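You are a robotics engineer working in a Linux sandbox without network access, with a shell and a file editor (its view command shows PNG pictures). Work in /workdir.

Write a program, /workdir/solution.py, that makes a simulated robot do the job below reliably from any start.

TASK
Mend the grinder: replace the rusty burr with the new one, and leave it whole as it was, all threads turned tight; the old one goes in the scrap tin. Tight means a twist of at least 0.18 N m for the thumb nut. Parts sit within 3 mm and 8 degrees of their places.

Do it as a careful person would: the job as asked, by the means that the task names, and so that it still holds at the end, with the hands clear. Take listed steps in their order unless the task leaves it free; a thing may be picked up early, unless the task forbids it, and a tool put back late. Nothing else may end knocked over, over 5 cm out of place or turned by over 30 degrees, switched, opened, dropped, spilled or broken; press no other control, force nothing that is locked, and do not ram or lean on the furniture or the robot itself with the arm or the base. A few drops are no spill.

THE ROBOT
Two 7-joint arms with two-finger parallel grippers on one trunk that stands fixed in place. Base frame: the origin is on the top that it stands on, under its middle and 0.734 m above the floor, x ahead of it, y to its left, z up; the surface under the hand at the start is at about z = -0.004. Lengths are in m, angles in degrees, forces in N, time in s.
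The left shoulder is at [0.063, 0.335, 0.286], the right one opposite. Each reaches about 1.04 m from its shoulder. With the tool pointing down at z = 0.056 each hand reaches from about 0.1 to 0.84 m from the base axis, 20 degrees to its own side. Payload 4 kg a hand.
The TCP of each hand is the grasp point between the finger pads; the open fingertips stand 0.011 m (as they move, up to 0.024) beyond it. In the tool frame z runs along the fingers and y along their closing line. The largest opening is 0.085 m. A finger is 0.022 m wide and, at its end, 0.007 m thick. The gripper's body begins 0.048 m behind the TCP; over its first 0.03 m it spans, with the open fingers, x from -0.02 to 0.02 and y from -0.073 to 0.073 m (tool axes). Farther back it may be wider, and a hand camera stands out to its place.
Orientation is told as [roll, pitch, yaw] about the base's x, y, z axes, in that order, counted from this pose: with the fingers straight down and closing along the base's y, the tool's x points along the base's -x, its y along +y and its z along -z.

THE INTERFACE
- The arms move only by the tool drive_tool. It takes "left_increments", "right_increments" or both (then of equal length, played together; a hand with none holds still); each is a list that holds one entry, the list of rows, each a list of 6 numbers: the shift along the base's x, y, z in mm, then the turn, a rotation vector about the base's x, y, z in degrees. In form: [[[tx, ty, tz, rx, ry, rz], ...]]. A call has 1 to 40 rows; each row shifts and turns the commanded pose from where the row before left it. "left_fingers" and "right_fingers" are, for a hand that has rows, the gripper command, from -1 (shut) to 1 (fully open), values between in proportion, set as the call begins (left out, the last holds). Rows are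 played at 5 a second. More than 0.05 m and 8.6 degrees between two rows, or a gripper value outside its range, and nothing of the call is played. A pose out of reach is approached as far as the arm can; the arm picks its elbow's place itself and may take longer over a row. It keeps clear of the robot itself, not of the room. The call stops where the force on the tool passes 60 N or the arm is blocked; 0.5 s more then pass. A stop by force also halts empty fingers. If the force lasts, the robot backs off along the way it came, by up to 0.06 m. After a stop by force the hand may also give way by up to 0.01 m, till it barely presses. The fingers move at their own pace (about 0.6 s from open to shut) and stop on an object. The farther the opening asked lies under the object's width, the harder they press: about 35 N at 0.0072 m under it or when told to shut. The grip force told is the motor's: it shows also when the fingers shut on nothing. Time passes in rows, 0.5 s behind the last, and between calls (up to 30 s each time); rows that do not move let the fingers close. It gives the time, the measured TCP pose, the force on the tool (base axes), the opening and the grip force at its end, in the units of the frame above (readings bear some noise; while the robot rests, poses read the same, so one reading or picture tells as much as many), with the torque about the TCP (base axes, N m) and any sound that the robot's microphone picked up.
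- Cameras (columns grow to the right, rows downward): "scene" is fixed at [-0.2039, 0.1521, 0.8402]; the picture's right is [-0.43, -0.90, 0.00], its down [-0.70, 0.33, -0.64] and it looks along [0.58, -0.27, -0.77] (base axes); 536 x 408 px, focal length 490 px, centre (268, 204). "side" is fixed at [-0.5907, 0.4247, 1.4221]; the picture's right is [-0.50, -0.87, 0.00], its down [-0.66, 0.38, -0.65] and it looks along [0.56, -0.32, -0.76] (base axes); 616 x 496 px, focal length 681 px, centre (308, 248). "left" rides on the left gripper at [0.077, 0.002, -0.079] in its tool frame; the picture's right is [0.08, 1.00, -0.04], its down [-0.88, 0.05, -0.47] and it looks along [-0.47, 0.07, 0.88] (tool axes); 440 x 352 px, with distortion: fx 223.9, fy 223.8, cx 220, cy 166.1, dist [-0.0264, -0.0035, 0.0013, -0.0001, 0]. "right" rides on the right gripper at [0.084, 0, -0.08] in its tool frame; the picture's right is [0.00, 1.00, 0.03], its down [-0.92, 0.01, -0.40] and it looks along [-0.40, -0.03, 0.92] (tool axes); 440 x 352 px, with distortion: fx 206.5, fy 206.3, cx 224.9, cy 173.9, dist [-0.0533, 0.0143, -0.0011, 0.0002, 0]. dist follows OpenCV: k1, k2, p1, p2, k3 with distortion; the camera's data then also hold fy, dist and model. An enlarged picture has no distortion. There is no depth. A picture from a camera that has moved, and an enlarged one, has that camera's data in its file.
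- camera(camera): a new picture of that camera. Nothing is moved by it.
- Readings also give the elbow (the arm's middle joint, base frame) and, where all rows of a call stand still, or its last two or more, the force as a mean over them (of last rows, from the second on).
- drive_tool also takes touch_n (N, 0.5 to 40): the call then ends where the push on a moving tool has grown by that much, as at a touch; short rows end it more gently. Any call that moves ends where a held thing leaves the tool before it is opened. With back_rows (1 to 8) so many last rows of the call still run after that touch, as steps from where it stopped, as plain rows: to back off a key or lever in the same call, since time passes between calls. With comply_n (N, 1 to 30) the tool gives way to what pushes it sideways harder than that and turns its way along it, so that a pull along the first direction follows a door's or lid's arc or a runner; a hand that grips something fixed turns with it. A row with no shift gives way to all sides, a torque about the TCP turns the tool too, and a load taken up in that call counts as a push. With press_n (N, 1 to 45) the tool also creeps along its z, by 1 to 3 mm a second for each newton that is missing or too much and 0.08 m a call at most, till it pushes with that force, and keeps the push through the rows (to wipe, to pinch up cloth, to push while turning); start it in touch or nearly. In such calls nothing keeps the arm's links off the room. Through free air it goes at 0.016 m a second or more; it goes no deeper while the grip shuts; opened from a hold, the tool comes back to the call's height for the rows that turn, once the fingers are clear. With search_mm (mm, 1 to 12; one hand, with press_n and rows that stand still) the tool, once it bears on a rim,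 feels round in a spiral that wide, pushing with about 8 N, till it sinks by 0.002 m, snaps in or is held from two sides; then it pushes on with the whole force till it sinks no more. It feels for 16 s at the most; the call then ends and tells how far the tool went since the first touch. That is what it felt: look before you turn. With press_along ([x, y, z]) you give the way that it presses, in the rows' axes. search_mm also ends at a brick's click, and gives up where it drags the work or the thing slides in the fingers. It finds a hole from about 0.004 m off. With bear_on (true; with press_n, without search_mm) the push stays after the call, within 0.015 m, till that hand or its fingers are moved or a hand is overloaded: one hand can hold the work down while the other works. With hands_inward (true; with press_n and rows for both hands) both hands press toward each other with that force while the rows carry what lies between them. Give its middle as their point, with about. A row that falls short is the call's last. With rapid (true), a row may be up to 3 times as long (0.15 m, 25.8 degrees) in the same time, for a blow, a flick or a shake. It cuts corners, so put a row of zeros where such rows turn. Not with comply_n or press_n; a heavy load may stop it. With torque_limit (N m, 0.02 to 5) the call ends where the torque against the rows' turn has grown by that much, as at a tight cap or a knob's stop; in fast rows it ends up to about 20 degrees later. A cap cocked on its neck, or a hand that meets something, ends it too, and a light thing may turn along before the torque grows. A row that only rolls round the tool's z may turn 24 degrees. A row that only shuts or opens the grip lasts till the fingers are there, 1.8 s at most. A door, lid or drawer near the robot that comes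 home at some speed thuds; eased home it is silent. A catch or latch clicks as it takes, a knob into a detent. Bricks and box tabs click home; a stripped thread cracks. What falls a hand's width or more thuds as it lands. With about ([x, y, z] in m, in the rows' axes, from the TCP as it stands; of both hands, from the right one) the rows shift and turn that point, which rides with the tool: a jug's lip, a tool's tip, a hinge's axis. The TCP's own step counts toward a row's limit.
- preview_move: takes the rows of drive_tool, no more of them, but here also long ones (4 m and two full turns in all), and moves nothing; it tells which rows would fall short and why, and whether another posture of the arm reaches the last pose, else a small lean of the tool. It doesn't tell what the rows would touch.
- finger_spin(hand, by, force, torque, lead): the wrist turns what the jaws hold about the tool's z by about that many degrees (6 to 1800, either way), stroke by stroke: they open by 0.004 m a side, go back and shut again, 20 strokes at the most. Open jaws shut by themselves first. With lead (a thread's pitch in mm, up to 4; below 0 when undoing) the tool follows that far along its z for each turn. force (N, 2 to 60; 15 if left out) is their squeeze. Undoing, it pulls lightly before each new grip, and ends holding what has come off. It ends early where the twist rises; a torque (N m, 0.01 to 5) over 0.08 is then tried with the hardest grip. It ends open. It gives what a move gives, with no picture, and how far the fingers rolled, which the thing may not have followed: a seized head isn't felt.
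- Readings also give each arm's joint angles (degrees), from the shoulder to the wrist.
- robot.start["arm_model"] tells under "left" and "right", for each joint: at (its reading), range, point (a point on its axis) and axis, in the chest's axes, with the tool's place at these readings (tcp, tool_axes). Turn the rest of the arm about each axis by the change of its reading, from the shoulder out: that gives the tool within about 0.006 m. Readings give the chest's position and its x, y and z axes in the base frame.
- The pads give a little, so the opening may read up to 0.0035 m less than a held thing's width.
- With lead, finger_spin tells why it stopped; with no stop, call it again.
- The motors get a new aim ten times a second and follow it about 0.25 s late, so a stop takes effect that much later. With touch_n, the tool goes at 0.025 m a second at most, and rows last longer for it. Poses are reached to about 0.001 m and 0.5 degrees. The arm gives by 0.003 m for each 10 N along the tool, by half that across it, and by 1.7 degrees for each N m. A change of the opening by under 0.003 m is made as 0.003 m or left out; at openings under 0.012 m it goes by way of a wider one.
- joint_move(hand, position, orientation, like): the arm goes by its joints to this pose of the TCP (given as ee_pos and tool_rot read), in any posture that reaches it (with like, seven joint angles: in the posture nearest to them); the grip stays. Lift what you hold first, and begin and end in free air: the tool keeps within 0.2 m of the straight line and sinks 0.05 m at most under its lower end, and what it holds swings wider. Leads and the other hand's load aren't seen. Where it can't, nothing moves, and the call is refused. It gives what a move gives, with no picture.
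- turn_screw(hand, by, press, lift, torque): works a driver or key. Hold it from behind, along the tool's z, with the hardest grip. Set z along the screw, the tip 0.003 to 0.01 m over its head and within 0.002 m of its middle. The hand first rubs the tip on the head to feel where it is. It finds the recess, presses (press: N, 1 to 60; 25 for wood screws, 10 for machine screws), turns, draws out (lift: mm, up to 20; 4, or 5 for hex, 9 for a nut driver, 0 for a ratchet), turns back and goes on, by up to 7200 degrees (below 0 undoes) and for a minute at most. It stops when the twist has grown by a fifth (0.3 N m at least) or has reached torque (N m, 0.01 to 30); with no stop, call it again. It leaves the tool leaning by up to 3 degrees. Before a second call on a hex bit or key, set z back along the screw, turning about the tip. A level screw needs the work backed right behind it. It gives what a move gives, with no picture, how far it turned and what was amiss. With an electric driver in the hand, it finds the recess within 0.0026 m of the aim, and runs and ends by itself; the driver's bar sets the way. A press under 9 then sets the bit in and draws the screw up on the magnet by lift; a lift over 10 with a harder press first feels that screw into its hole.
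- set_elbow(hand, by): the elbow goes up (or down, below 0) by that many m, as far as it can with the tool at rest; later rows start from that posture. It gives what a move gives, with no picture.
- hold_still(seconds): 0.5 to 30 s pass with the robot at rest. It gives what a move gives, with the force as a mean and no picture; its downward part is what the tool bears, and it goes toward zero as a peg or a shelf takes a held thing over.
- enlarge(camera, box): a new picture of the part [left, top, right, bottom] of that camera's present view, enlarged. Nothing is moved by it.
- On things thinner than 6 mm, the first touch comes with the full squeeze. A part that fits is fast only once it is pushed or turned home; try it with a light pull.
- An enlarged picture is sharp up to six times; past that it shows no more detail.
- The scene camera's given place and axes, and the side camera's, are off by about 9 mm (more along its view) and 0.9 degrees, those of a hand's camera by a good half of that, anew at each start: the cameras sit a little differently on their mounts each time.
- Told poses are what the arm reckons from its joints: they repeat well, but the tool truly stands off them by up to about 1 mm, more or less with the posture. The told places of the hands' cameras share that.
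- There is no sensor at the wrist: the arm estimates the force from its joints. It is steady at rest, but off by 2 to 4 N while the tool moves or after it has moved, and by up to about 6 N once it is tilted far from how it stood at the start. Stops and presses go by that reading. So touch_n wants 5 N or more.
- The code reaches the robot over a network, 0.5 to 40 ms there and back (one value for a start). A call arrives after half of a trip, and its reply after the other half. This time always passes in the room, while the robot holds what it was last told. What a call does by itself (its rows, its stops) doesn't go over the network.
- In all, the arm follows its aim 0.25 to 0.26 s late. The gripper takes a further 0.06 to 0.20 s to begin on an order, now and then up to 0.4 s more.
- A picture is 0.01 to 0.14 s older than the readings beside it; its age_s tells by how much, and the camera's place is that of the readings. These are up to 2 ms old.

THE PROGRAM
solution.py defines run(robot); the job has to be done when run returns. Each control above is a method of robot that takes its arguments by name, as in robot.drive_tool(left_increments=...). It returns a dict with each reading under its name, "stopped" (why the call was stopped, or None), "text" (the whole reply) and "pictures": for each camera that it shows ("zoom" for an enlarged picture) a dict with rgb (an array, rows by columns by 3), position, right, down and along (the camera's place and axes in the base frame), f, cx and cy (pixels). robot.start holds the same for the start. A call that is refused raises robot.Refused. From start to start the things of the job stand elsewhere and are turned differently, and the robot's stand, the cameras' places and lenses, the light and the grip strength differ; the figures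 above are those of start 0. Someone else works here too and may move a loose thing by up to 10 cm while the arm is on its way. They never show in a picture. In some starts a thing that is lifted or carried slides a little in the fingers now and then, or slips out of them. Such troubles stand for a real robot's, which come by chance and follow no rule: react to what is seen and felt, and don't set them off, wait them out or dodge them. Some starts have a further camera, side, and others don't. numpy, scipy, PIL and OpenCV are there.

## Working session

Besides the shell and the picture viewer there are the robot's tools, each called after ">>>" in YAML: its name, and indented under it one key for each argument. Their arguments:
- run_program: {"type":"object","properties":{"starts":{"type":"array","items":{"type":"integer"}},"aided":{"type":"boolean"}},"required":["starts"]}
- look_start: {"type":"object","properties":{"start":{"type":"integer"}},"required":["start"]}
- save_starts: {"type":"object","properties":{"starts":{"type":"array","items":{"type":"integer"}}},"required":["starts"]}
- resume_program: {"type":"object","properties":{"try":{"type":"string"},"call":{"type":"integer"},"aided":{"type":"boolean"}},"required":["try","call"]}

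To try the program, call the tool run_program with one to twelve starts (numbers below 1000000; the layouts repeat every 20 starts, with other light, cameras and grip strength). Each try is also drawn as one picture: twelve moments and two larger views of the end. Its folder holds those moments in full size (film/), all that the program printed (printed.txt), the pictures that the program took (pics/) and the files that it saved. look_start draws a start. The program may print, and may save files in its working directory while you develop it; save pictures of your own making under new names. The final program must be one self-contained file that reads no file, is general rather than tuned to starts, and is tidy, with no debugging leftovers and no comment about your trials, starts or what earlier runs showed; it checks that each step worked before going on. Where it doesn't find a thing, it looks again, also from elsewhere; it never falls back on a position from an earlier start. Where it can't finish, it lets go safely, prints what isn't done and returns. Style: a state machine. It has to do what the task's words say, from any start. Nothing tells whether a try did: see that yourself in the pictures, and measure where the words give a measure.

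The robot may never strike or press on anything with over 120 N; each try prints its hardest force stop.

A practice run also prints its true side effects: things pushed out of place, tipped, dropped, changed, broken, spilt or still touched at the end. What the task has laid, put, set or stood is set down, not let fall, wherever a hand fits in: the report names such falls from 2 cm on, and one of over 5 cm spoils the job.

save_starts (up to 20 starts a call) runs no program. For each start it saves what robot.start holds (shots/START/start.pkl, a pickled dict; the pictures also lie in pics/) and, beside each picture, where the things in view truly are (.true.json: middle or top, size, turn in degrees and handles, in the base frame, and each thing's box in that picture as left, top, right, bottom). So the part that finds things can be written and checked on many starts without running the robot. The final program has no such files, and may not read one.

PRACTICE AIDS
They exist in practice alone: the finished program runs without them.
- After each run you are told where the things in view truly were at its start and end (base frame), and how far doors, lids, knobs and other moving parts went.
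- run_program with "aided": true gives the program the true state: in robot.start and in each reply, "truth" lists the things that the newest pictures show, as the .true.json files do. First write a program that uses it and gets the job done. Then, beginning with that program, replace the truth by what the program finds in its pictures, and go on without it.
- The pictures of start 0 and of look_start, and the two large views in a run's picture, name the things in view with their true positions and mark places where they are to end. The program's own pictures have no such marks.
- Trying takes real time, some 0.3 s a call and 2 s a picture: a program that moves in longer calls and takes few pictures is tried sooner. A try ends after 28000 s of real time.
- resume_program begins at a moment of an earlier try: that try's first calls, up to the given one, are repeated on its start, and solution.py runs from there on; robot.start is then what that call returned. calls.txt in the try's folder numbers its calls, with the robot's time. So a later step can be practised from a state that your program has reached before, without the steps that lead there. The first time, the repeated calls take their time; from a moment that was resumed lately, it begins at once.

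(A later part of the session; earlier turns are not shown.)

```bash
cd /workdir && cat src/30_arm.py src/40_parts.py
```

```text
# ---------------------------------------------------------------- arms

PAD = 0.016  # a part is gripped this far beyond the TCP
REST = np.zeros((2, 6))  # rows that let the arm come to rest


class Trouble(Exception):
    """A step did not work."""


def tool_pose(at, yaw, pitch=0.0, beyond=0.0):
    """The tool pose that has its point beyond the TCP at a place.  Pitch raises the camera."""
    axes = turn(Z, yaw) @ turn(Y, pitch) @ np.diag([-1, 1, -1])
    return pose(at - beyond * axes[:, 2], axes)


def heading(tool):
    return bearing(tool[:3, 1]) - 90


def straight(a, b, step=0.04):
    """Poses from a (left out) to b, each within one row of the last."""
    shift, twist = b[:3, 3] - a[:3, 3], turn_between(a, b)
    count = int(max(norm(shift) / step, norm(twist) / 8)) + 1
    return [pose(a[:3, 3] + shift * part, turn(twist, part) @ a[:3, :3]) for part in np.arange(1, count + 1) / count]


def rod(a, b, radius):
    length = norm(b - a) / MM
    axes = Rotation.align_vectors([b - a], [Z])[0].as_matrix()
    return Body([Bar((-radius, -radius, -radius), (radius, radius, length + radius))], pose(a, axes))


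def fingers(opening):
    """The fingers' shape in the tool frame."""
    half = opening / 2 / MM
    tip = 24.5 - 57 + np.sqrt(57 ** 2 - (half - 5) ** 2)
    return [Bar((-wide, half + inner, tip - back), (wide, half + outer, tip - front), yaw) for yaw in (0, 180)
            for wide, inner, outer, back, front in ((12, -0.3, 9, 40, -1), (9, 6, 16, 60, 10), (20, 4, 32, 75, 40))]


def hand_balls(opening):
    """Balls (x, y, z, radius) in the tool frame that cover fingers, body, camera and wrist."""
    half = opening / 2
    pairs = [(half + 0.004, 0.012, 0.013), (half + 0.006, -0.008, 0.014), (half + 0.016, -0.034, 0.022),
             (0.030 + half / 2, -0.064, 0.026)]
    return np.array([(0, side * y, z, radius) for y, z, radius in pairs for side in (-1, 1)]
                    + [(0, 0, -z, 0.046) for z in (0.10, 0.14, 0.18, 0.22, 0.26)]
                    + [(0.085, 0, -0.09, 0.034), (0.06, 0, -0.13, 0.036)])


class Arm:
    """One arm with its gripper and its hand camera."""

    def __init__(self, robot, side):
        self.robot, self.side, self.reading = robot, side, robot.start
        model = robot.start["arm_model"][side]
        joints = np.array(model["point"])
        self.shoulder = robot.start["chest position"] + np.r_[joints[0, :2], joints[1, 2]]
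        self.links = norm(np.diff([joints[1], joints[3], joints[5], model["tcp"]], axis=0))
        self.mirror = np.array([1, np.sign(self.shoulder[1]), 1])
        self.swing = np.sign(model["axis"][0][2])
        aside = self.mirror * [0.2, 0.6, 0.43]
        self.home = tool_pose(aside, self.easy_yaw(aside))
        self.fix, self.white, self.calibrated = np.zeros(6), np.ones(3), False
        self.lens = View(robot.start["pictures"][side], self.fix)
        self.lens.told = inverse(self.tool) @ self.lens.told
        self.take(robot.start)

    # readings

    def take(self, reading):
        """Take over a reading after which the commanded pose, aim, is the measured one."""
        self.reading = reading
        self.aim, self.samples = self.tool, 1

    def read(self, name):
        return np.array(self.reading[f"{self.side}_{name}"])

    @property
    def tool(self):
        axes = Rotation.from_euler("xyz", self.read("tool_rot"), degrees=True).as_matrix()
        return pose(self.read("ee_pos"), axes @ np.diag([-1, 1, -1]))

    @property
    def opening(self):
        return float(self.read("gripper_width"))

    @property
    def twist(self):
        return float(self.read("ft_torque")[2])

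    def bodies(self):
        """This arm, as something for the other to keep clear of."""
        chain = [self.shoulder * [1, 1, 0], self.shoulder, self.read("elbow"),
                 carry(self.tool, -Z * self.links[2]), self.tool[:3, 3]]
        return [rod(a, b, 46) for a, b in zip(chain, chain[1:])]

    # pictures

    def picture(self, box):
        picture = self.robot.enlarge(camera=self.side, box=[int(edge) for edge in box])["pictures"]["zoom"]
        return View(picture, self.fix, self.white, [Body(fingers(self.opening), self.tool)])

    def look(self, body, margin):
        """An enlarged view of a body and a margin round it."""
        near = carry(inverse(self.tool), body.corners())[:, None] + margin * unit(grid(*[(-1, 0, 1)] * 3))
        pixels = np.clip(self.lens.project(near).reshape(-1, 2), 0, self.lens.size)
        half = np.clip(np.max(np.ptp(pixels, axis=0) / self.lens.size), 0.18, 1) * self.lens.size / 2
        middle = np.clip((pixels.min(0) + pixels.max(0)) / 2, half, self.lens.size - half)
        return self.picture([*(middle - half), *(middle + half)])

    def look_round(self):
        """Two views that cover all that the fingers leave free."""
        return [self.picture(np.multiply(box, np.tile(self.lens.size, 2)))
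                for box in ((0, 0, 0.6, 0.6), (0.4, 0, 1, 0.6))]

    # planning

    def easy_yaw(self, at):
        """The yaw with the wrist in the middle of its range: the camera faces the shoulder."""
        return bearing(at - self.shoulder) + 180

    def posture(self, tools):
        """Elbow, wrist and the joints' least distance from their limits, with the elbow up."""
        upper, fore, hand = self.links
        ahead, along = tools[:, :3, 0], tools[:, :3, 2]
        wrist = tools[:, :3, 3] - hand * along
        far, out = norm(wrist - self.shoulder), unit(wrist - self.shoulder)
        cosine = np.clip((upper ** 2 + far ** 2 - fore ** 2) / (2 * upper * far), -1, 1)[:, None]
        elbow = self.shoulder + upper * (cosine * out + np.sqrt(1 - cosine ** 2) * unit(Z - out * out[:, 2:]))
        forearm = unit(wrist - elbow)
        fold = np.degrees(np.arccos(np.clip((far ** 2 - upper ** 2 - fore ** 2) / (2 * upper * fore), -1, 1)))
        bend = np.degrees(np.arccos((forearm * along).sum(1)))
        roll = bearing([(forearm * ahead).sum(1), (forearm * tools[:, :3, 1]).sum(1)])
        return elbow, wrist, np.min([fold - 15, 141 - fold, bend - 10, 114 - bend, (175 - abs(roll)) / 2,
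                                     165 - abs(bearing(out.T)), (far * norm(out[:, :2]) - 0.15) / (3 * MM)], 0)

    def room(self, tools, opening, bodies, load=()):
        """For each tool pose, the gap between the bodies and the hand, forearm and load."""
        elbow, wrist, _ = self.posture(tools)
        balls = np.vstack([hand_balls(opening), np.c_[np.reshape(load, (-1, 3)), np.zeros(len(load))]])
        centres = np.hstack([balls[:, :3] @ tools[:, :3, :3].transpose(0, 2, 1) + tools[:, None, :3, 3],
                             np.linspace(wrist, elbow, 7, axis=1)])
        return np.min([body.distance(centres) - np.r_[balls[:, 3], [0.052] * 7] for body in bodies], (0, 2))

    def merit(self, tools, rise, opening, bodies):
        """How well the tool can go to each pose and straight up from it: under 0 not, 1 with ease."""
        tools = np.array([shifted(tool, Z * up) for tool in tools for up in np.linspace(0, rise, 4)])
        ease = np.array([self.posture(tools)[2] / 25, (self.room(tools, opening, bodies) - 0.003) / 0.03])
        ease = ease.reshape(2, -1, 4).min(2)
        return np.minimum(ease.min(0), 1) + 0.02 * np.clip(ease, 0, 3).sum(0) * (ease.min(0) > 0)

    def arc(self, a, b, height, bulge):
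        """Poses from over a to over b: round the shoulder, at that height at least, and within reach."""
        outs = [(tool[:3, 3] - self.shoulder)[:2] for tool in (a, b)]
        yaws = [bearing(out) + 180 + wrap(heading(tool) - bearing(out) - 180) for out, tool in zip(outs, (a, b))]
        leans = [pose(axes=turn(Z, -yaw) @ tool[:3, :3]) for yaw, tool in zip(yaws, (a, b))]
        ends = np.array([[bearing(out), norm(out), max(tool[2, 3], height) - self.shoulder[2], yaw]
                         for out, tool, yaw in zip(outs, (a, b), yaws)])
        count = int(max(*abs(ends[1] - ends[0]) / [3, 0.025, 0.025, 7], abs(bulge) / 0.01)) + 2
        for part in np.linspace(0, 1, count):
            angle, far, up, yaw = ends[0] + part * (ends[1] - ends[0])
            out, axes = turn(Z, angle)[:, 0], turn(Z, yaw) @ turn(turn_between(*leans), part) @ leans[0][:3, :3]
            at = (far + bulge * np.sin(np.pi * part)) * out + up * Z
            wrist = at - self.links[2] * axes[:, 2]
            beyond = norm(wrist[:2]) - np.sqrt(max((self.links[:2].sum() - 0.014) ** 2 - wrist[2] ** 2, 0))
            yield pose(self.shoulder + at - max(beyond, 0) * unit(wrist * [1, 1, 0]), axes)

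    def route(self, goal, bodies, load=()):
        """The lowest way up, across and down that is in reach and clear of the bodies."""
        start, routes = self.aim, []
        for height, bulge in itertools.product(np.arange(min(start[2, 3], goal[2, 3]), 0.48, 0.03), (0, 0.1, -0.1)):
            corners = [start, *self.arc(start, goal, height, bulge), goal]
            path = np.array([start] + [tool for a, b in zip(corners, corners[1:]) for tool in straight(a, b)])
            room, ease = self.room(path, self.opening, bodies, load), self.posture(path)[2]
            need = np.min([room[end] - 0.003 + 0.2 * norm(path[:, :2, 3] - path[end, :2, 3]) for end in (0, -1)], 0)
            if ease.min() > min(0, ease[0] - 1):
                routes.append(((room - np.minimum(need, 0.03)).min(), path[1:]))
                if routes[-1][0] > 0:
                    break
        spare, path = max(routes, key=lambda entry: entry[0], default=(-1, None))
        if spare < -0.018:
            raise Trouble("there is no clear way for the hand")
        return path

    # moves

    def drive(self, rows, opening=None, **options):
        """Play rows of shifts (m) and turns; give why they were stopped, if they were."""
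        if opening is not None:
            options[f"{self.side}_fingers"] = float(np.clip(opening / 0.0425 - 1, -1, 1))
        for some in np.split(np.array(rows), range(40, len(rows), 40)):
            options[f"{self.side}_increments"] = [(some / [MM, MM, MM, 1, 1, 1]).tolist()]
            self.reading = self.robot.drive_tool(**options)
            for row in some:
                self.aim = shifted(turned(self.aim, row[3:], self.aim[:3, 3]), row[:3])
            astray = norm((self.tool - self.aim)[:3, 3]) > 0.005 or norm(turn_between(self.tool, self.aim)) > 3
            if self.reading["stopped"] or astray or "press_n" in options:
                self.take(self.reading)
                return self.reading["stopped"] or "the hand did not follow"
        return None

    def follow(self, path, **options):
        rows = [np.r_[b[:3, 3] - a[:3, 3], turn_between(a, b)] for a, b in zip([self.aim, *path], path)]
        return self.drive([*rows, *REST], **options)

    def go(self, path, **options):
        """Follow a path through free air.  The poses reached scatter round the aim, which their mean corrects."""
        stopped = self.follow(path, **options)
        if stopped:
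            raise Trouble(stopped)
        shift, twist = (self.tool - self.aim)[:3, 3], turn_between(self.aim, self.tool)
        self.samples = min(self.samples + 1, 8) if norm(shift) < 1.6 * MM and norm(twist) < 1.2 else 1
        self.aim = shifted(turned(self.aim, twist / self.samples, self.aim[:3, 3]), shift / self.samples)

    def move(self, goal, step=0.03, **options):
        self.go(straight(self.aim, goal, step), **options)

    def rise(self, by, step=0.015, **options):
        self.move(shifted(self.aim, Z * by), step, **options)

    def feel(self, goal, step=0.002, force=6):
        """Move gently; tell whether something was touched on the way."""
        return bool(self.follow(straight(self.aim, goal, step), touch_n=force))

    def roll(self, angle, rise=0.0, step=23.5):
        """Turn about the tool's own axis, counterclockwise from above."""
        count = int(abs(angle) / step) + 1
        stopped = self.drive([np.r_[Z * rise, -self.aim[:3, 2] * angle] / count] * count)
        if stopped:
            raise Trouble(stopped)

    def jaws(self, opening):
        self.drive(REST[:1], opening)

    def stow(self):
        """Go up and out to the arm's own side, into a posture with every joint near its middle."""
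        at = self.home[:3, 3]
        self.take(self.robot.joint_move(
            hand=self.side, position=at.tolist(), orientation=[0, 0, float(wrap(self.easy_yaw(at)))],
            like=[float(self.swing * bearing(at - self.shoulder)), 0, 0, 87, 0, 93, 0]))
# ---------------------------------------------------------------- parts

SHAFT_TOP = 0.1883  # heights on the grinder count from the table, at scale 1
THREAD_PITCH = 1.0 * MM
FALLEN = 12  # the tilt from which on a part does not count as standing


class Grasp:
    """A way to hold a part: the tool's pose in the part's frame, the width between the pads,
    and the part's pose when it is set down on the origin."""

    def __init__(self, tool, width, rest=pose()):
        self.tool, self.width, self.opening, self.rest = tool, width, width + 0.015, rest


class Part(Body):
    """A part of the grinder.  Its frame lies on its axis, at its foot.

    seat is the height of its foot on the grinder.  waists are the round places (x, z, width) where
    it can be gripped.  Standing, it is gripped by the first, with the tool at that pitch and at one
    of those yaws.  lies are the tilts, about its x, at which it can rest.  It looks the same again
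    after a turn by period (0: after any turn).  place is "grinder", "table", "case", "tin", "hand"
    or "lost".
    """

    def __init__(self, name, shape, seat, waists, lies, pitch=0.0, period=0.0, yaws=range(0, 360, 15)):
        super().__init__(shape, pose())
        self.name, self.seat, self.waists, self.lies = name, seat * MM, np.array(waists) * MM, lies
        self.pitch, self.period, self.yaws = pitch, period, yaws
        self.place, self.seat_yaw = "grinder", 0.0

    @property
    def fallen(self):
        return tilt_of(self.frame) > FALLEN

    def settle(self, frame):
        """Take over a measured pose.  Of the yaws that look alike, a standing part keeps the nearest."""
        if tilt_of(frame) <= FALLEN:
            change = wrap(yaw_of(frame) - yaw_of(self.frame), self.period) if self.period else 0
            frame = upright(frame[:3, 3], yaw_of(self.frame) + change)
        self.frame = frame

    def grasp(self, yaw):
        _, height, width = self.waists[0] * self.scale
        return Grasp(tool_pose(Z * height, yaw, self.pitch, PAD), width)

    def lying(self, at, lie):
        """Copies of the part that rest on a point in that lie, turned every way."""
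        rest = self.resting(turn(X, lie))
        yaws = np.arange(0, 360 if lie % 180 else max(self.period, 1), 7.5 if self.period else 12)
        return [self.moved(upright(at, yaw) @ rest) for yaw in yaws]

    def turn_overs(self, floor):
        """Grasps of the fallen part, each with its worth: the nearer to upright it sets the part down,
        the deeper the part lies between the pads and the less the tool leans, the more."""
        axis, corners = self.frame[:3, 2], self.corners()
        yaws = bearing(axis) + np.arange(0, 360, 45 if tilt_of(self.frame) > 180 - FALLEN else 180)
        tilts = sorted({*span(24, 12), *self.lies, *np.negative(self.lies)}, key=abs)
        pitches = np.arange(-35, 64, 7)
        for x, z, width in self.waists * self.scale:
            across = np.outer([-1, 1], width / 2 + np.array([0.002, 0.008, 0.014])).ravel()
            pads = grid(span(0.01, 0.01), across, [0.023, 0.016, 0.008, 0, -0.02])
            balls = np.vstack([hand_balls(width)[4:] + [0, 0, 0, 0.005], grid([-0.011, 0.011], [0], [0.024], [MM])])
            for yaw, pitch, out, aside in grid(yaws, pitches, (0, 0.0025, 0.005), span(0.004, 0.004)):
                tool = tool_pose(carry(self.frame, [x, 0, z]), yaw, pitch, PAD + out) @ pose(X * aside)
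                centres, way_in = carry(tool, balls[:, :3]), carry(tool, pads)[:, None] + np.linspace(0, Z * 0.05, 26)
                if (centres[:, 2] - balls[:, 3]).min() < floor or self.holds(way_in).any():
                    continue
                lean = bearing([axis[2], axis @ turn(Z, yaw)[:, 0]])
                for tilt in tilts:
                    put = pitch + wrap(tilt - lean)
                    axes = turn(tool[:3, 1], put - pitch)
                    clear = (centres @ axes[2] - balls[:, 3]).min() > (corners @ axes[2]).min()
                    if clear and pitches[0] <= put <= pitches[-1]:
                        gain = 1 - abs(tilt) / 200 if abs(tilt) < abs(lean) - 2 * FALLEN or tilt == 0 else 0.2
                        strain = (out + abs(aside) / 3) / 0.025 + ((pitch - 12) ** 2 + (put - 12) ** 2) / 140 ** 2
                        rest = self.resting(axes @ self.frame[:3, :3])
                        yield gain * (1 - strain), Grasp(inverse(self.frame) @ tool, width, rest)
                        break


def grinder_parts():
    burr = dict(shape=BURR, seat=85, waists=[(0, 35.5, 17.2), (0, 31, 17.2), (0, 4, 34.6)], lies=(0, 107, 180))
    return (Part("thumb nut", NUT, 176.5, [(0, 11.3, 24.6), (0, 13, 24.6), (0, 6, 24.6)], (0, 47, 90, 180)),
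            Part("crank", CRANK, 165, [(0, 10.5, 20), (80, 19.5, 21.5)], (0, 74, -74, 90, -90),
                 period=360, yaws=(0, 180, -10, 10, 170, 190)),
            Part("hopper", HOPPER, 85, [(0, 68, 19.2), (0, 10, 49.6)], (0, 72, 145), period=120),
            Part("rusty burr", pitch=30, **burr), Part("new burr", pitch=30, **burr))
```

```bash
cd /workdir && cat src/50_job.py
```

```text
# ---------------------------------------------------------------- the bench

# Places to look over the table from, for the left hand: x, y, z, yaw and pitch.
LOOKOUTS = (((0.47, 0.22, 0.43, 180, 28), (0.42, 0.20, 0.42, 180, 0), (0.18, 0.06, 0.43, 145, 0)),
            ((0.36, 0.42, 0.42, 195, 15), (0.62, 0.06, 0.40, 165, 35), (0.30, 0.00, 0.42, 110, 10)))
HOVER = 0.055
TIN_FLOOR = 0.004


class Bench:
    """What is where, and how the hands get there and see it.  One arm works while the other is idle."""

    def __init__(self, robot):
        self.robot = robot
        self.arm, self.idle = Arm(robot, "left"), Arm(robot, "right")
        self.parts = self.nut, self.crank, self.hopper, self.old, self.new = grinder_parts()
        self.new.place = "table"
        self.base, self.case = Body(BASE, pose()), Body(CASE, pose())
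        self.known, self.tin, self.table = [Body(STAND, pose())], None, -0.005
        self.grasp = None

    # what is where

    @property
    def held(self):
        return next((part for part in self.parts if part.place == "hand"), None)

    @property
    def held_frame(self):
        return self.arm.tool @ inverse(self.grasp.tool)

    def holding(self):
        """Whether the fingers are on the held part: not shut on nothing, nor on the shaft."""
        over_shaft = norm((carry(self.arm.tool, Z * PAD) - self.base.at)[:2]) < 0.018
        return self.held is not None and self.arm.opening > (self.grasp.width - 0.0035 if over_shaft else 0.002)

    def load(self):
        """Points of the held part, in the tool frame."""
        return self.held.moved(inverse(self.grasp.tool)).corners()[::3] if self.held else ()

    def grinder(self):
        return [self.base, self.case, *(part for part in self.parts if part.place == "grinder")]

    def seat(self, part):
        return upright(self.base.at + Z * part.seat * part.scale, part.seat_yaw)

    def over_seat(self, part):
        return (self.held_frame if part is self.held else part.frame)[2, 3] - self.seat(part)[2, 3]

    def clearing(self, part):
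        """How far a part rises from its seat till it is off the shaft."""
        return (SHAFT_TOP - part.seat) * part.scale

    def hover(self, part):
        return max(HOVER, self.clearing(part) - 0.02) if part.place == "grinder" else HOVER

    def floor(self, at):
        """The place that lies under a point, and its height."""
        if self.case.holds(np.r_[at[:2], self.case.top - 0.01]):
            return "case", self.case.top
        if self.tin.holds(np.r_[at[:2], self.tin.middle[2]]):
            return "tin", self.table + TIN_FLOOR
        return "table", self.table

    def obstacles(self, *without):
        without = [*without, *(part for part in self.parts if part.place in ("hand", "lost"))]
        return [body for body in self.known if body not in without] + self.idle.bodies()

    def hiding(self, body):
        """What may stand between a hand's camera and a body."""
        others = [other for other in self.grinder() if other is not body and other in self.known]
        return others + [self.held.moved(self.held_frame)] if self.held not in (None, body) else others

    def stand_grinder(self, hopper):
        """Place the whole grinder by its hopper."""
        for body in (self.base, self.case, *self.parts):
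            body.scale = hopper.scale
        self.base.frame = upright(hopper.at - Z * self.hopper.seat * hopper.scale, self.crank.seat_yaw)
        self.case.frame = self.base.frame
        for part in self.grinder()[2:]:
            part.frame = self.seat(part)

    # getting about

    def travel(self, goal):
        arm = self.arm
        if arm.posture(arm.tool[None])[0][0, 2] - arm.read("elbow")[2] > 0.12:
            arm.take(self.robot.set_elbow(hand=arm.side, by=0.2))
        arm.go(arm.route(goal, self.obstacles(), self.load()))

    def use(self, arm):
        """Put the working arm away if it is the other one's turn."""
        if arm is not self.arm:
            self.travel(self.arm.home)
            self.arm, self.idle = self.idle, self.arm

    def use_better(self, merit, enough):
        """Change arms if the working one's merit is not enough and the other's is greater."""
        if merit(self.arm) < enough:
            self.use(max((self.arm, self.idle), key=merit))

    def stand_off(self, goal, back):
        """Go near a pose: so far short of it that the camera sees past the load what lies under it."""
        level = upright((0, 0, 0), heading(goal))
        tools = [shifted(goal, carry(level, [back * part, aside, 0]))
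                 for part in (1, 0.5, 0) for aside in (-0.03, 0.03)]
        merits = self.arm.merit(tools, 0, self.arm.opening, self.obstacles(*self.grinder()))
        self.travel(tools[np.minimum(merits, 0.3).argmax()])

    def best_view(self, arm, body, yaws=span(150, 15), pitch=0.0, height=0.09):
        """The best of these tool poses to see a body from, and its merit."""
        top = np.r_[body.middle[:2], body.top + height]
        tools = [tool_pose(top, arm.easy_yaw(top) + yaw, pitch) for yaw in yaws]
        merits = arm.merit(tools, 0, 0.085, self.obstacles())
        return tools[merits.argmax()], merits.max()

    def visit(self, body):
        """Bring a camera close over a body; tell whether one gets there."""
        for pitch, height in ((20, 0.04), (0, 0.05), (20, 0.10), (0, 0.15)):
            for arm in (self.arm, self.idle):
                tool, merit = self.best_view(arm, body, pitch=pitch, height=height)
                if merit > 0.1:
                    self.use(arm)
                    arm.jaws(0.085)
                    self.travel(tool)
                    return True
        return False

    def access(self, arm, part, place, tools, opening):
        """The merit of each tool pose for taking a part from a place or for putting it there."""
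        rise = max(self.clearing(part) + 0.015, HOVER) if place == "grinder" else HOVER
        near = {"grinder": self.grinder(), "case": [self.case], "tin": [self.tin]}.get(place, [])
        return arm.merit(tools, rise, opening, self.obstacles(part, *near))

    def best_grasp(self, arm, part, goal):
        """The grasp that best serves for taking the part and for putting it down, and its merit."""
        if part.fallen:
            worths, grasps = zip((0, part.grasp(0)), *part.turn_overs(self.floor(part.middle)[1]))
        else:
            grasps = [part.grasp(yaw) for yaw in part.yaws]
        tools, opening = np.array([grasp.tool for grasp in grasps]), grasps[-1].opening
        take = self.access(arm, part, part.place, part.frame @ tools, opening)
        if part.fallen:
            merits = np.sqrt(np.clip(take / 0.6, 0, 1)) * worths
        elif goal == "table":
            merits = take
        else:
            put = self.access(arm, part, goal, (self.tin.frame if goal == "tin" else self.seat(part)) @ tools, opening)
            merits = np.minimum(take, np.maximum(put if part.period else put.max(), 0.01)) + 0.01 * take
        return grasps[merits.argmax()], merits.max()

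    def best_put(self, at, place):
        """The best pose for the held part to be set down in at a point, and its merit."""
        arm, grasp = self.arm, self.grasp
        frames = np.array([upright(at, yaw) @ grasp.rest for yaw in range(0, 360, 15)])
        merits = self.access(arm, self.held, place, frames @ grasp.tool, grasp.opening)
        if place == "table":
            gaps = arm.room(frames @ grasp.tool, grasp.opening, self.obstacles(), self.load())
            merits = np.minimum(merits, (gaps - 0.01) / 0.04)
        if tilt_of(grasp.rest) > 30:
            next_grasps = [tool_pose(at + Z * 0.03, bearing(-frame[:3, 2]), -30) for frame in frames]
            merits = np.minimum(merits, self.access(arm, self.held, place, next_grasps, grasp.opening))
        return frames[merits.argmax()], merits.max()

    def free_spot(self, shared):
        """A pose for the held part on clear table among the other things, if need be in reach of both arms."""
        bodies, arms = self.obstacles(), (self.arm, self.idle)[:1 + shared]
        feet = np.vstack([body.corners()[body.corners()[:, 2] < 0.02] for body in bodies if body in self.known])
        table = cv2.convexHull(feet[:, :2].astype(np.float32))
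        spots = self.base.at + grid(span(0.45, 0.02), span(0.45, 0.02), [0])
        inside = np.array([cv2.pointPolygonTest(table, spot[:2].tolist(), True) for spot in spots])
        gap = np.min([body.distance(spots + Z * up) for body in bodies for up in (0.01, 0.16)], 0)
        stretch = np.max([abs(norm((spots - arm.shoulder)[:, :2]) - 0.48) for arm in arms], 0)
        cost = (norm(spots - self.base.at) + 4 * np.maximum(stretch, 0.1) - 6 * np.minimum(gap, 0.11)
                - 2 * np.minimum(inside, 0.08) + 9 * (inside < 0.03))
        found = []
        for spot in spots[np.argsort(cost)[:180:3]]:
            found.append(self.best_put(spot, "table"))
            if found[-1][1] > 0.7:
                break
        frame, merit = max(found, key=lambda entry: entry[1])
        if merit <= 0:
            raise Trouble(f"there is no room to put the {self.held.name} down")
        return frame

    def stroke(self):
        """The least and the greatest yaw between which the hand can turn the nut freely."""
        yaws = self.arm.easy_yaw(self.base.at) + span(100, 10)
        grasps = [self.nut.grasp(yaw) for yaw in yaws]
        tools = [upright(self.seat(self.nut)[:3, 3]) @ grasp.tool for grasp in grasps]
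        merits = self.access(self.arm, self.nut, "grinder", tools, grasps[0].opening)
        for least in (0.25, 0.0):
            runs = [[yaw for yaw, _ in run]
                    for clear, run in itertools.groupby(zip(yaws, merits), lambda entry: entry[1] > least) if clear]
            longest = max(runs, key=len, default=[])
            if len(longest) > 5:
                return longest[0], longest[-1]
        raise Trouble("there is no room to turn the nut")

    # seeing

    def tour(self, lookouts):
        """Take each hand in turn to the lookouts; pause at each."""
        for arm in (self.arm, self.idle):
            self.use(arm)
            for *at, yaw, pitch in lookouts:
                self.travel(tool_pose(arm.mirror * at, arm.mirror[1] * yaw, pitch))
                yield arm

    def prowl(self, body):
        """Look round where a body last was, and then over the whole table; pause after each look."""
        for yaws, height in (((0, -30, 30, -60, 60), 0.24), ((-90, -60, -120), 0.30), ((90, 60, 120), 0.30)):
            tool, merit = self.best_view(self.arm, body, yaws, 20, self.table + height - body.top)
            if merit > 0:
                self.travel(tool)
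                yield self.arm.look_round()
        if not self.held:
            for arm in self.tour(LOOKOUTS[0] + LOOKOUTS[1]):
                yield arm.look_round()

    def candidates(self, views, body, foot, scales=(1,)):
        """Where in the views the body may stand with its foot at that height, the likeliest first."""
        found, distinct = [], []
        for view in views:
            for spot in busy_spots(view, foot + 0.65 * (body.top - body.bottom), 0.7 * body.radius, self.obstacles()):
                for scale in scales:
                    trial = Body(body.shape, upright([*spot[:2], foot]), body.scale * scale)
                    found.append((view.slide(trial, 0.6 * body.radius), trial))
        for score, trial in sorted(found, key=lambda entry: -entry[0]):
            if score > 0.2 and all(norm(trial.at - other.at) > 0.03 for other in distinct):
                distinct.append(trial)
        return distinct[:4]

    def recognise(self, part, at, half):
        """How a part best lies near a point; gives it, and the share of its edges that are seen."""
        at, others, found = np.r_[at[:2], self.floor(at)[1]], self.hiding(part), []
        view = self.arm.look(Body([Bar((0, 0, 0), (0, 0, part.radius / MM))], pose(at)), part.radius + half)
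        for lie in part.lies:
            body = view.best_of(part.lying(at, lie), half, others)
            share = view.fit(body, np.diag([0.002, 0.002, MM]), np.diag([1.5, 1.5, 4]), others)
            found.append(((share - 0.35) * np.sqrt(len(body.edges(view.eye, others)[0])), body, share))
        return max(found, key=lambda entry: entry[0])[1:]

    def find_on_shaft(self, part):
        seen = part.moved(shifted(self.seat(part), Z * self.clearing(part)))
        if norm((part.at - seen.at)[:2]) > 0.09 or not self.visit(seen):
            return False
        seen.frame, others = shifted(self.seat(part), Z * 0.011), self.hiding(part)
        view = self.arm.look(seen, 0.025)
        trials = [seen.moved(seen.frame @ upright((0, 0, 0), yaw)) for yaw in span(part.period / 2, 4)]
        seen = view.best_of(trials, 0.013, others, [Z])
        share = view.fit(seen, np.diag([0.3 * MM, 0.3 * MM, 0.002]), np.diag([2, 2, 3]), others)
        if share > LIKELY and norm((seen.at - self.base.at)[:2]) < 0.004:
            part.place, part.frame = "grinder", upright(seen.at, yaw_of(seen.frame))
        return part.place == "grinder"

    def find_loose(self, part):
        """Look for a part on the table, in the tin and on the grinder's case, however it lies."""
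        tried = []
        for views in self.prowl(part):
            known, spots = self.obstacles(self.tin), []
            for view in views:
                spots += list(busy_spots(view, self.table + 0.4 * part.radius, min(0.7 * part.radius, 0.025), known, 3))
                spots += [spot for spot in busy_spots(view, self.case.top + 0.4 * part.radius, 0.7 * part.radius,
                                                      self.obstacles(self.case)) if self.floor(spot)[0] == "case"][:2]
            spots = [spot for n, spot in enumerate(spots) if all(norm(spot - other) > 0.02 for other in spots[:n])]
            found = [self.recognise(part, spot, 0.8 * part.radius) for spot in spots]
            for body, share in sorted(found, key=lambda entry: -entry[1])[:2]:
                if share > LIKELY and all(norm(body.middle - other) > 0.01 for other in tried) and self.visit(body):
                    tried.append(body.middle)
                    body, share = self.recognise(part, body.middle, 0.015)
                    if share > SURE:
                        part.place = self.floor(body.middle)[0]
                        part.settle(body.frame)
                        return True
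        return False

    def sight(self, body, half=0.006, loose=0.5 * MM, lean=0.0, yaws=(0,)):
        """Measure a body that should be near its pose; give the pose found, or None."""
        view, others = self.arm.look(body, half + 0.008), self.hiding(body)
        trials = [body.moved(turned(body.frame, Z * yaw, body.at)) for yaw in yaws]
        seen = view.best_of(trials, half, others, (X, Y, Z) if loose > MM else (X, Y))
        share = view.fit(seen, np.diag([0.002, 0.002, loose]), np.diag([lean, lean, 3 * (len(yaws) > 1)]), others)
        return seen.frame if share > LIKELY else None

    def sight_part(self, part, half=0.006):
        """Measure a part that should be near its pose; tell whether it is."""
        on_shaft = part.place == "grinder"
        frame = self.sight(part, half, loose=0.002 if on_shaft and part is self.nut else 0.5 * MM,
                           lean=3 * (part.fallen or on_shaft and part is self.crank),
                           yaws=span(12 * (part.fallen or part.period > 0), 3))
        if frame is not None:
            part.settle(frame)
        return frame is not None

    def sight_grinder(self):
        """Measure where the shaft stands, by the hopper or else by the bare base."""
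        marker = self.hopper if self.hopper.place == "grinder" else self.base
        for half in (0.006, 0.03, 0.1):
            frame = self.sight(marker, half)
            if frame is not None:
                break
        else:
            raise Trouble("the grinder is not to be seen")
        by = (frame[:3, 3] - marker.at) * [1, 1, 0]
        for body in self.grinder():
            body.frame = shifted(body.frame, by)
        if norm(by) > 0.008:
            raise Trouble("the grinder has moved")

    def sight_tin(self, views):
        """Measure where the tin stands; tell whether it is seen."""
        tin = find_tin(views, self.table)
        if tin:
            self.tin.frame = tin.frame
        return tin is not None

    def in_tin(self, part):
        """Whether the tin's red floor is seen all round a part."""
        view = self.arm.look(part, 0.02)
        ring = np.r_[part.middle[:2], part.bottom] + [0.027 * turn(Z, yaw)[:, 0] for yaw in range(0, 360, 10)]
        covered, shown = view.sample(view.covered([part, *view.fingers]), ring)
        clear = shown & (covered == 0)
        return view.sample(redness(view), ring)[0][clear].sum() > 0.6 * clear.sum()

    def sight_in_hand(self):
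        """Measure how the held part sits in the fingers: much as before, unless it has clearly slid.
        Tell whether it is seen."""
        part, tool = self.held, self.arm.tool
        (ahead, across, along), pads = tool[:3, :3].T, carry(tool, Z * PAD)
        view, others, found = self.arm.look(part.moved(self.held_frame), 0.014), self.hiding(part), []
        for lean, half, doubt in ((0, 1.5 * MM, 0), (18, 0.008, 0.1)):
            trials = [part.moved(turned(self.held_frame, across * angle, pads)) for angle in span(lean, 3)]
            seen = view.best_of(trials, half, others, (0.4 * ahead, Z))
            turns = [0.15 * ahead, 50 * part.radius * across, 3 * (part.period > 0) * seen.frame[:3, 2]]
            share = view.fit(seen, 0.5 * MM * np.array([ahead, 0.5 * across, along]), turns, others)
            found.append((share - doubt, seen))
        share, seen = max(found, key=lambda entry: entry[0])
        if share > LIKELY:
            self.grasp.tool = inverse(seen.frame) @ tool
        return share > LIKELY

    def calibrate(self, body, sized=True):
        """Look at a body from several sides, to correct the working hand's camera."""
        arm, views, left = self.arm, [], np.array([90, 75, 105, 60, 120, 45])
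        arm.jaws(0.085)
        for yaws, pitch, height in (((0, -15, 15, -45, 45), 0, 0.17), (-left, 0, 0.10),
                                    ((0, -15, 15, -45, 45, -90, 90), 28, 0.12), (left, 0, 0.10), (left, 0, 0.15)):
            for yaw in yaws:
                tool, merit = self.best_view(arm, body, [yaw], pitch, height)
                if merit > 0.15:
                    self.travel(tool)
                    views.append(arm.look(body, 0.03))
                    break
        mark = Z * 0.7 * body.moved(pose()).top / body.scale
        arm.calibrated = len(views) > 2 and calibrate(views, body, mark, sized) < MM
        if not arm.calibrated:
            arm.fix[:] = 0
        return arm.calibrated
```

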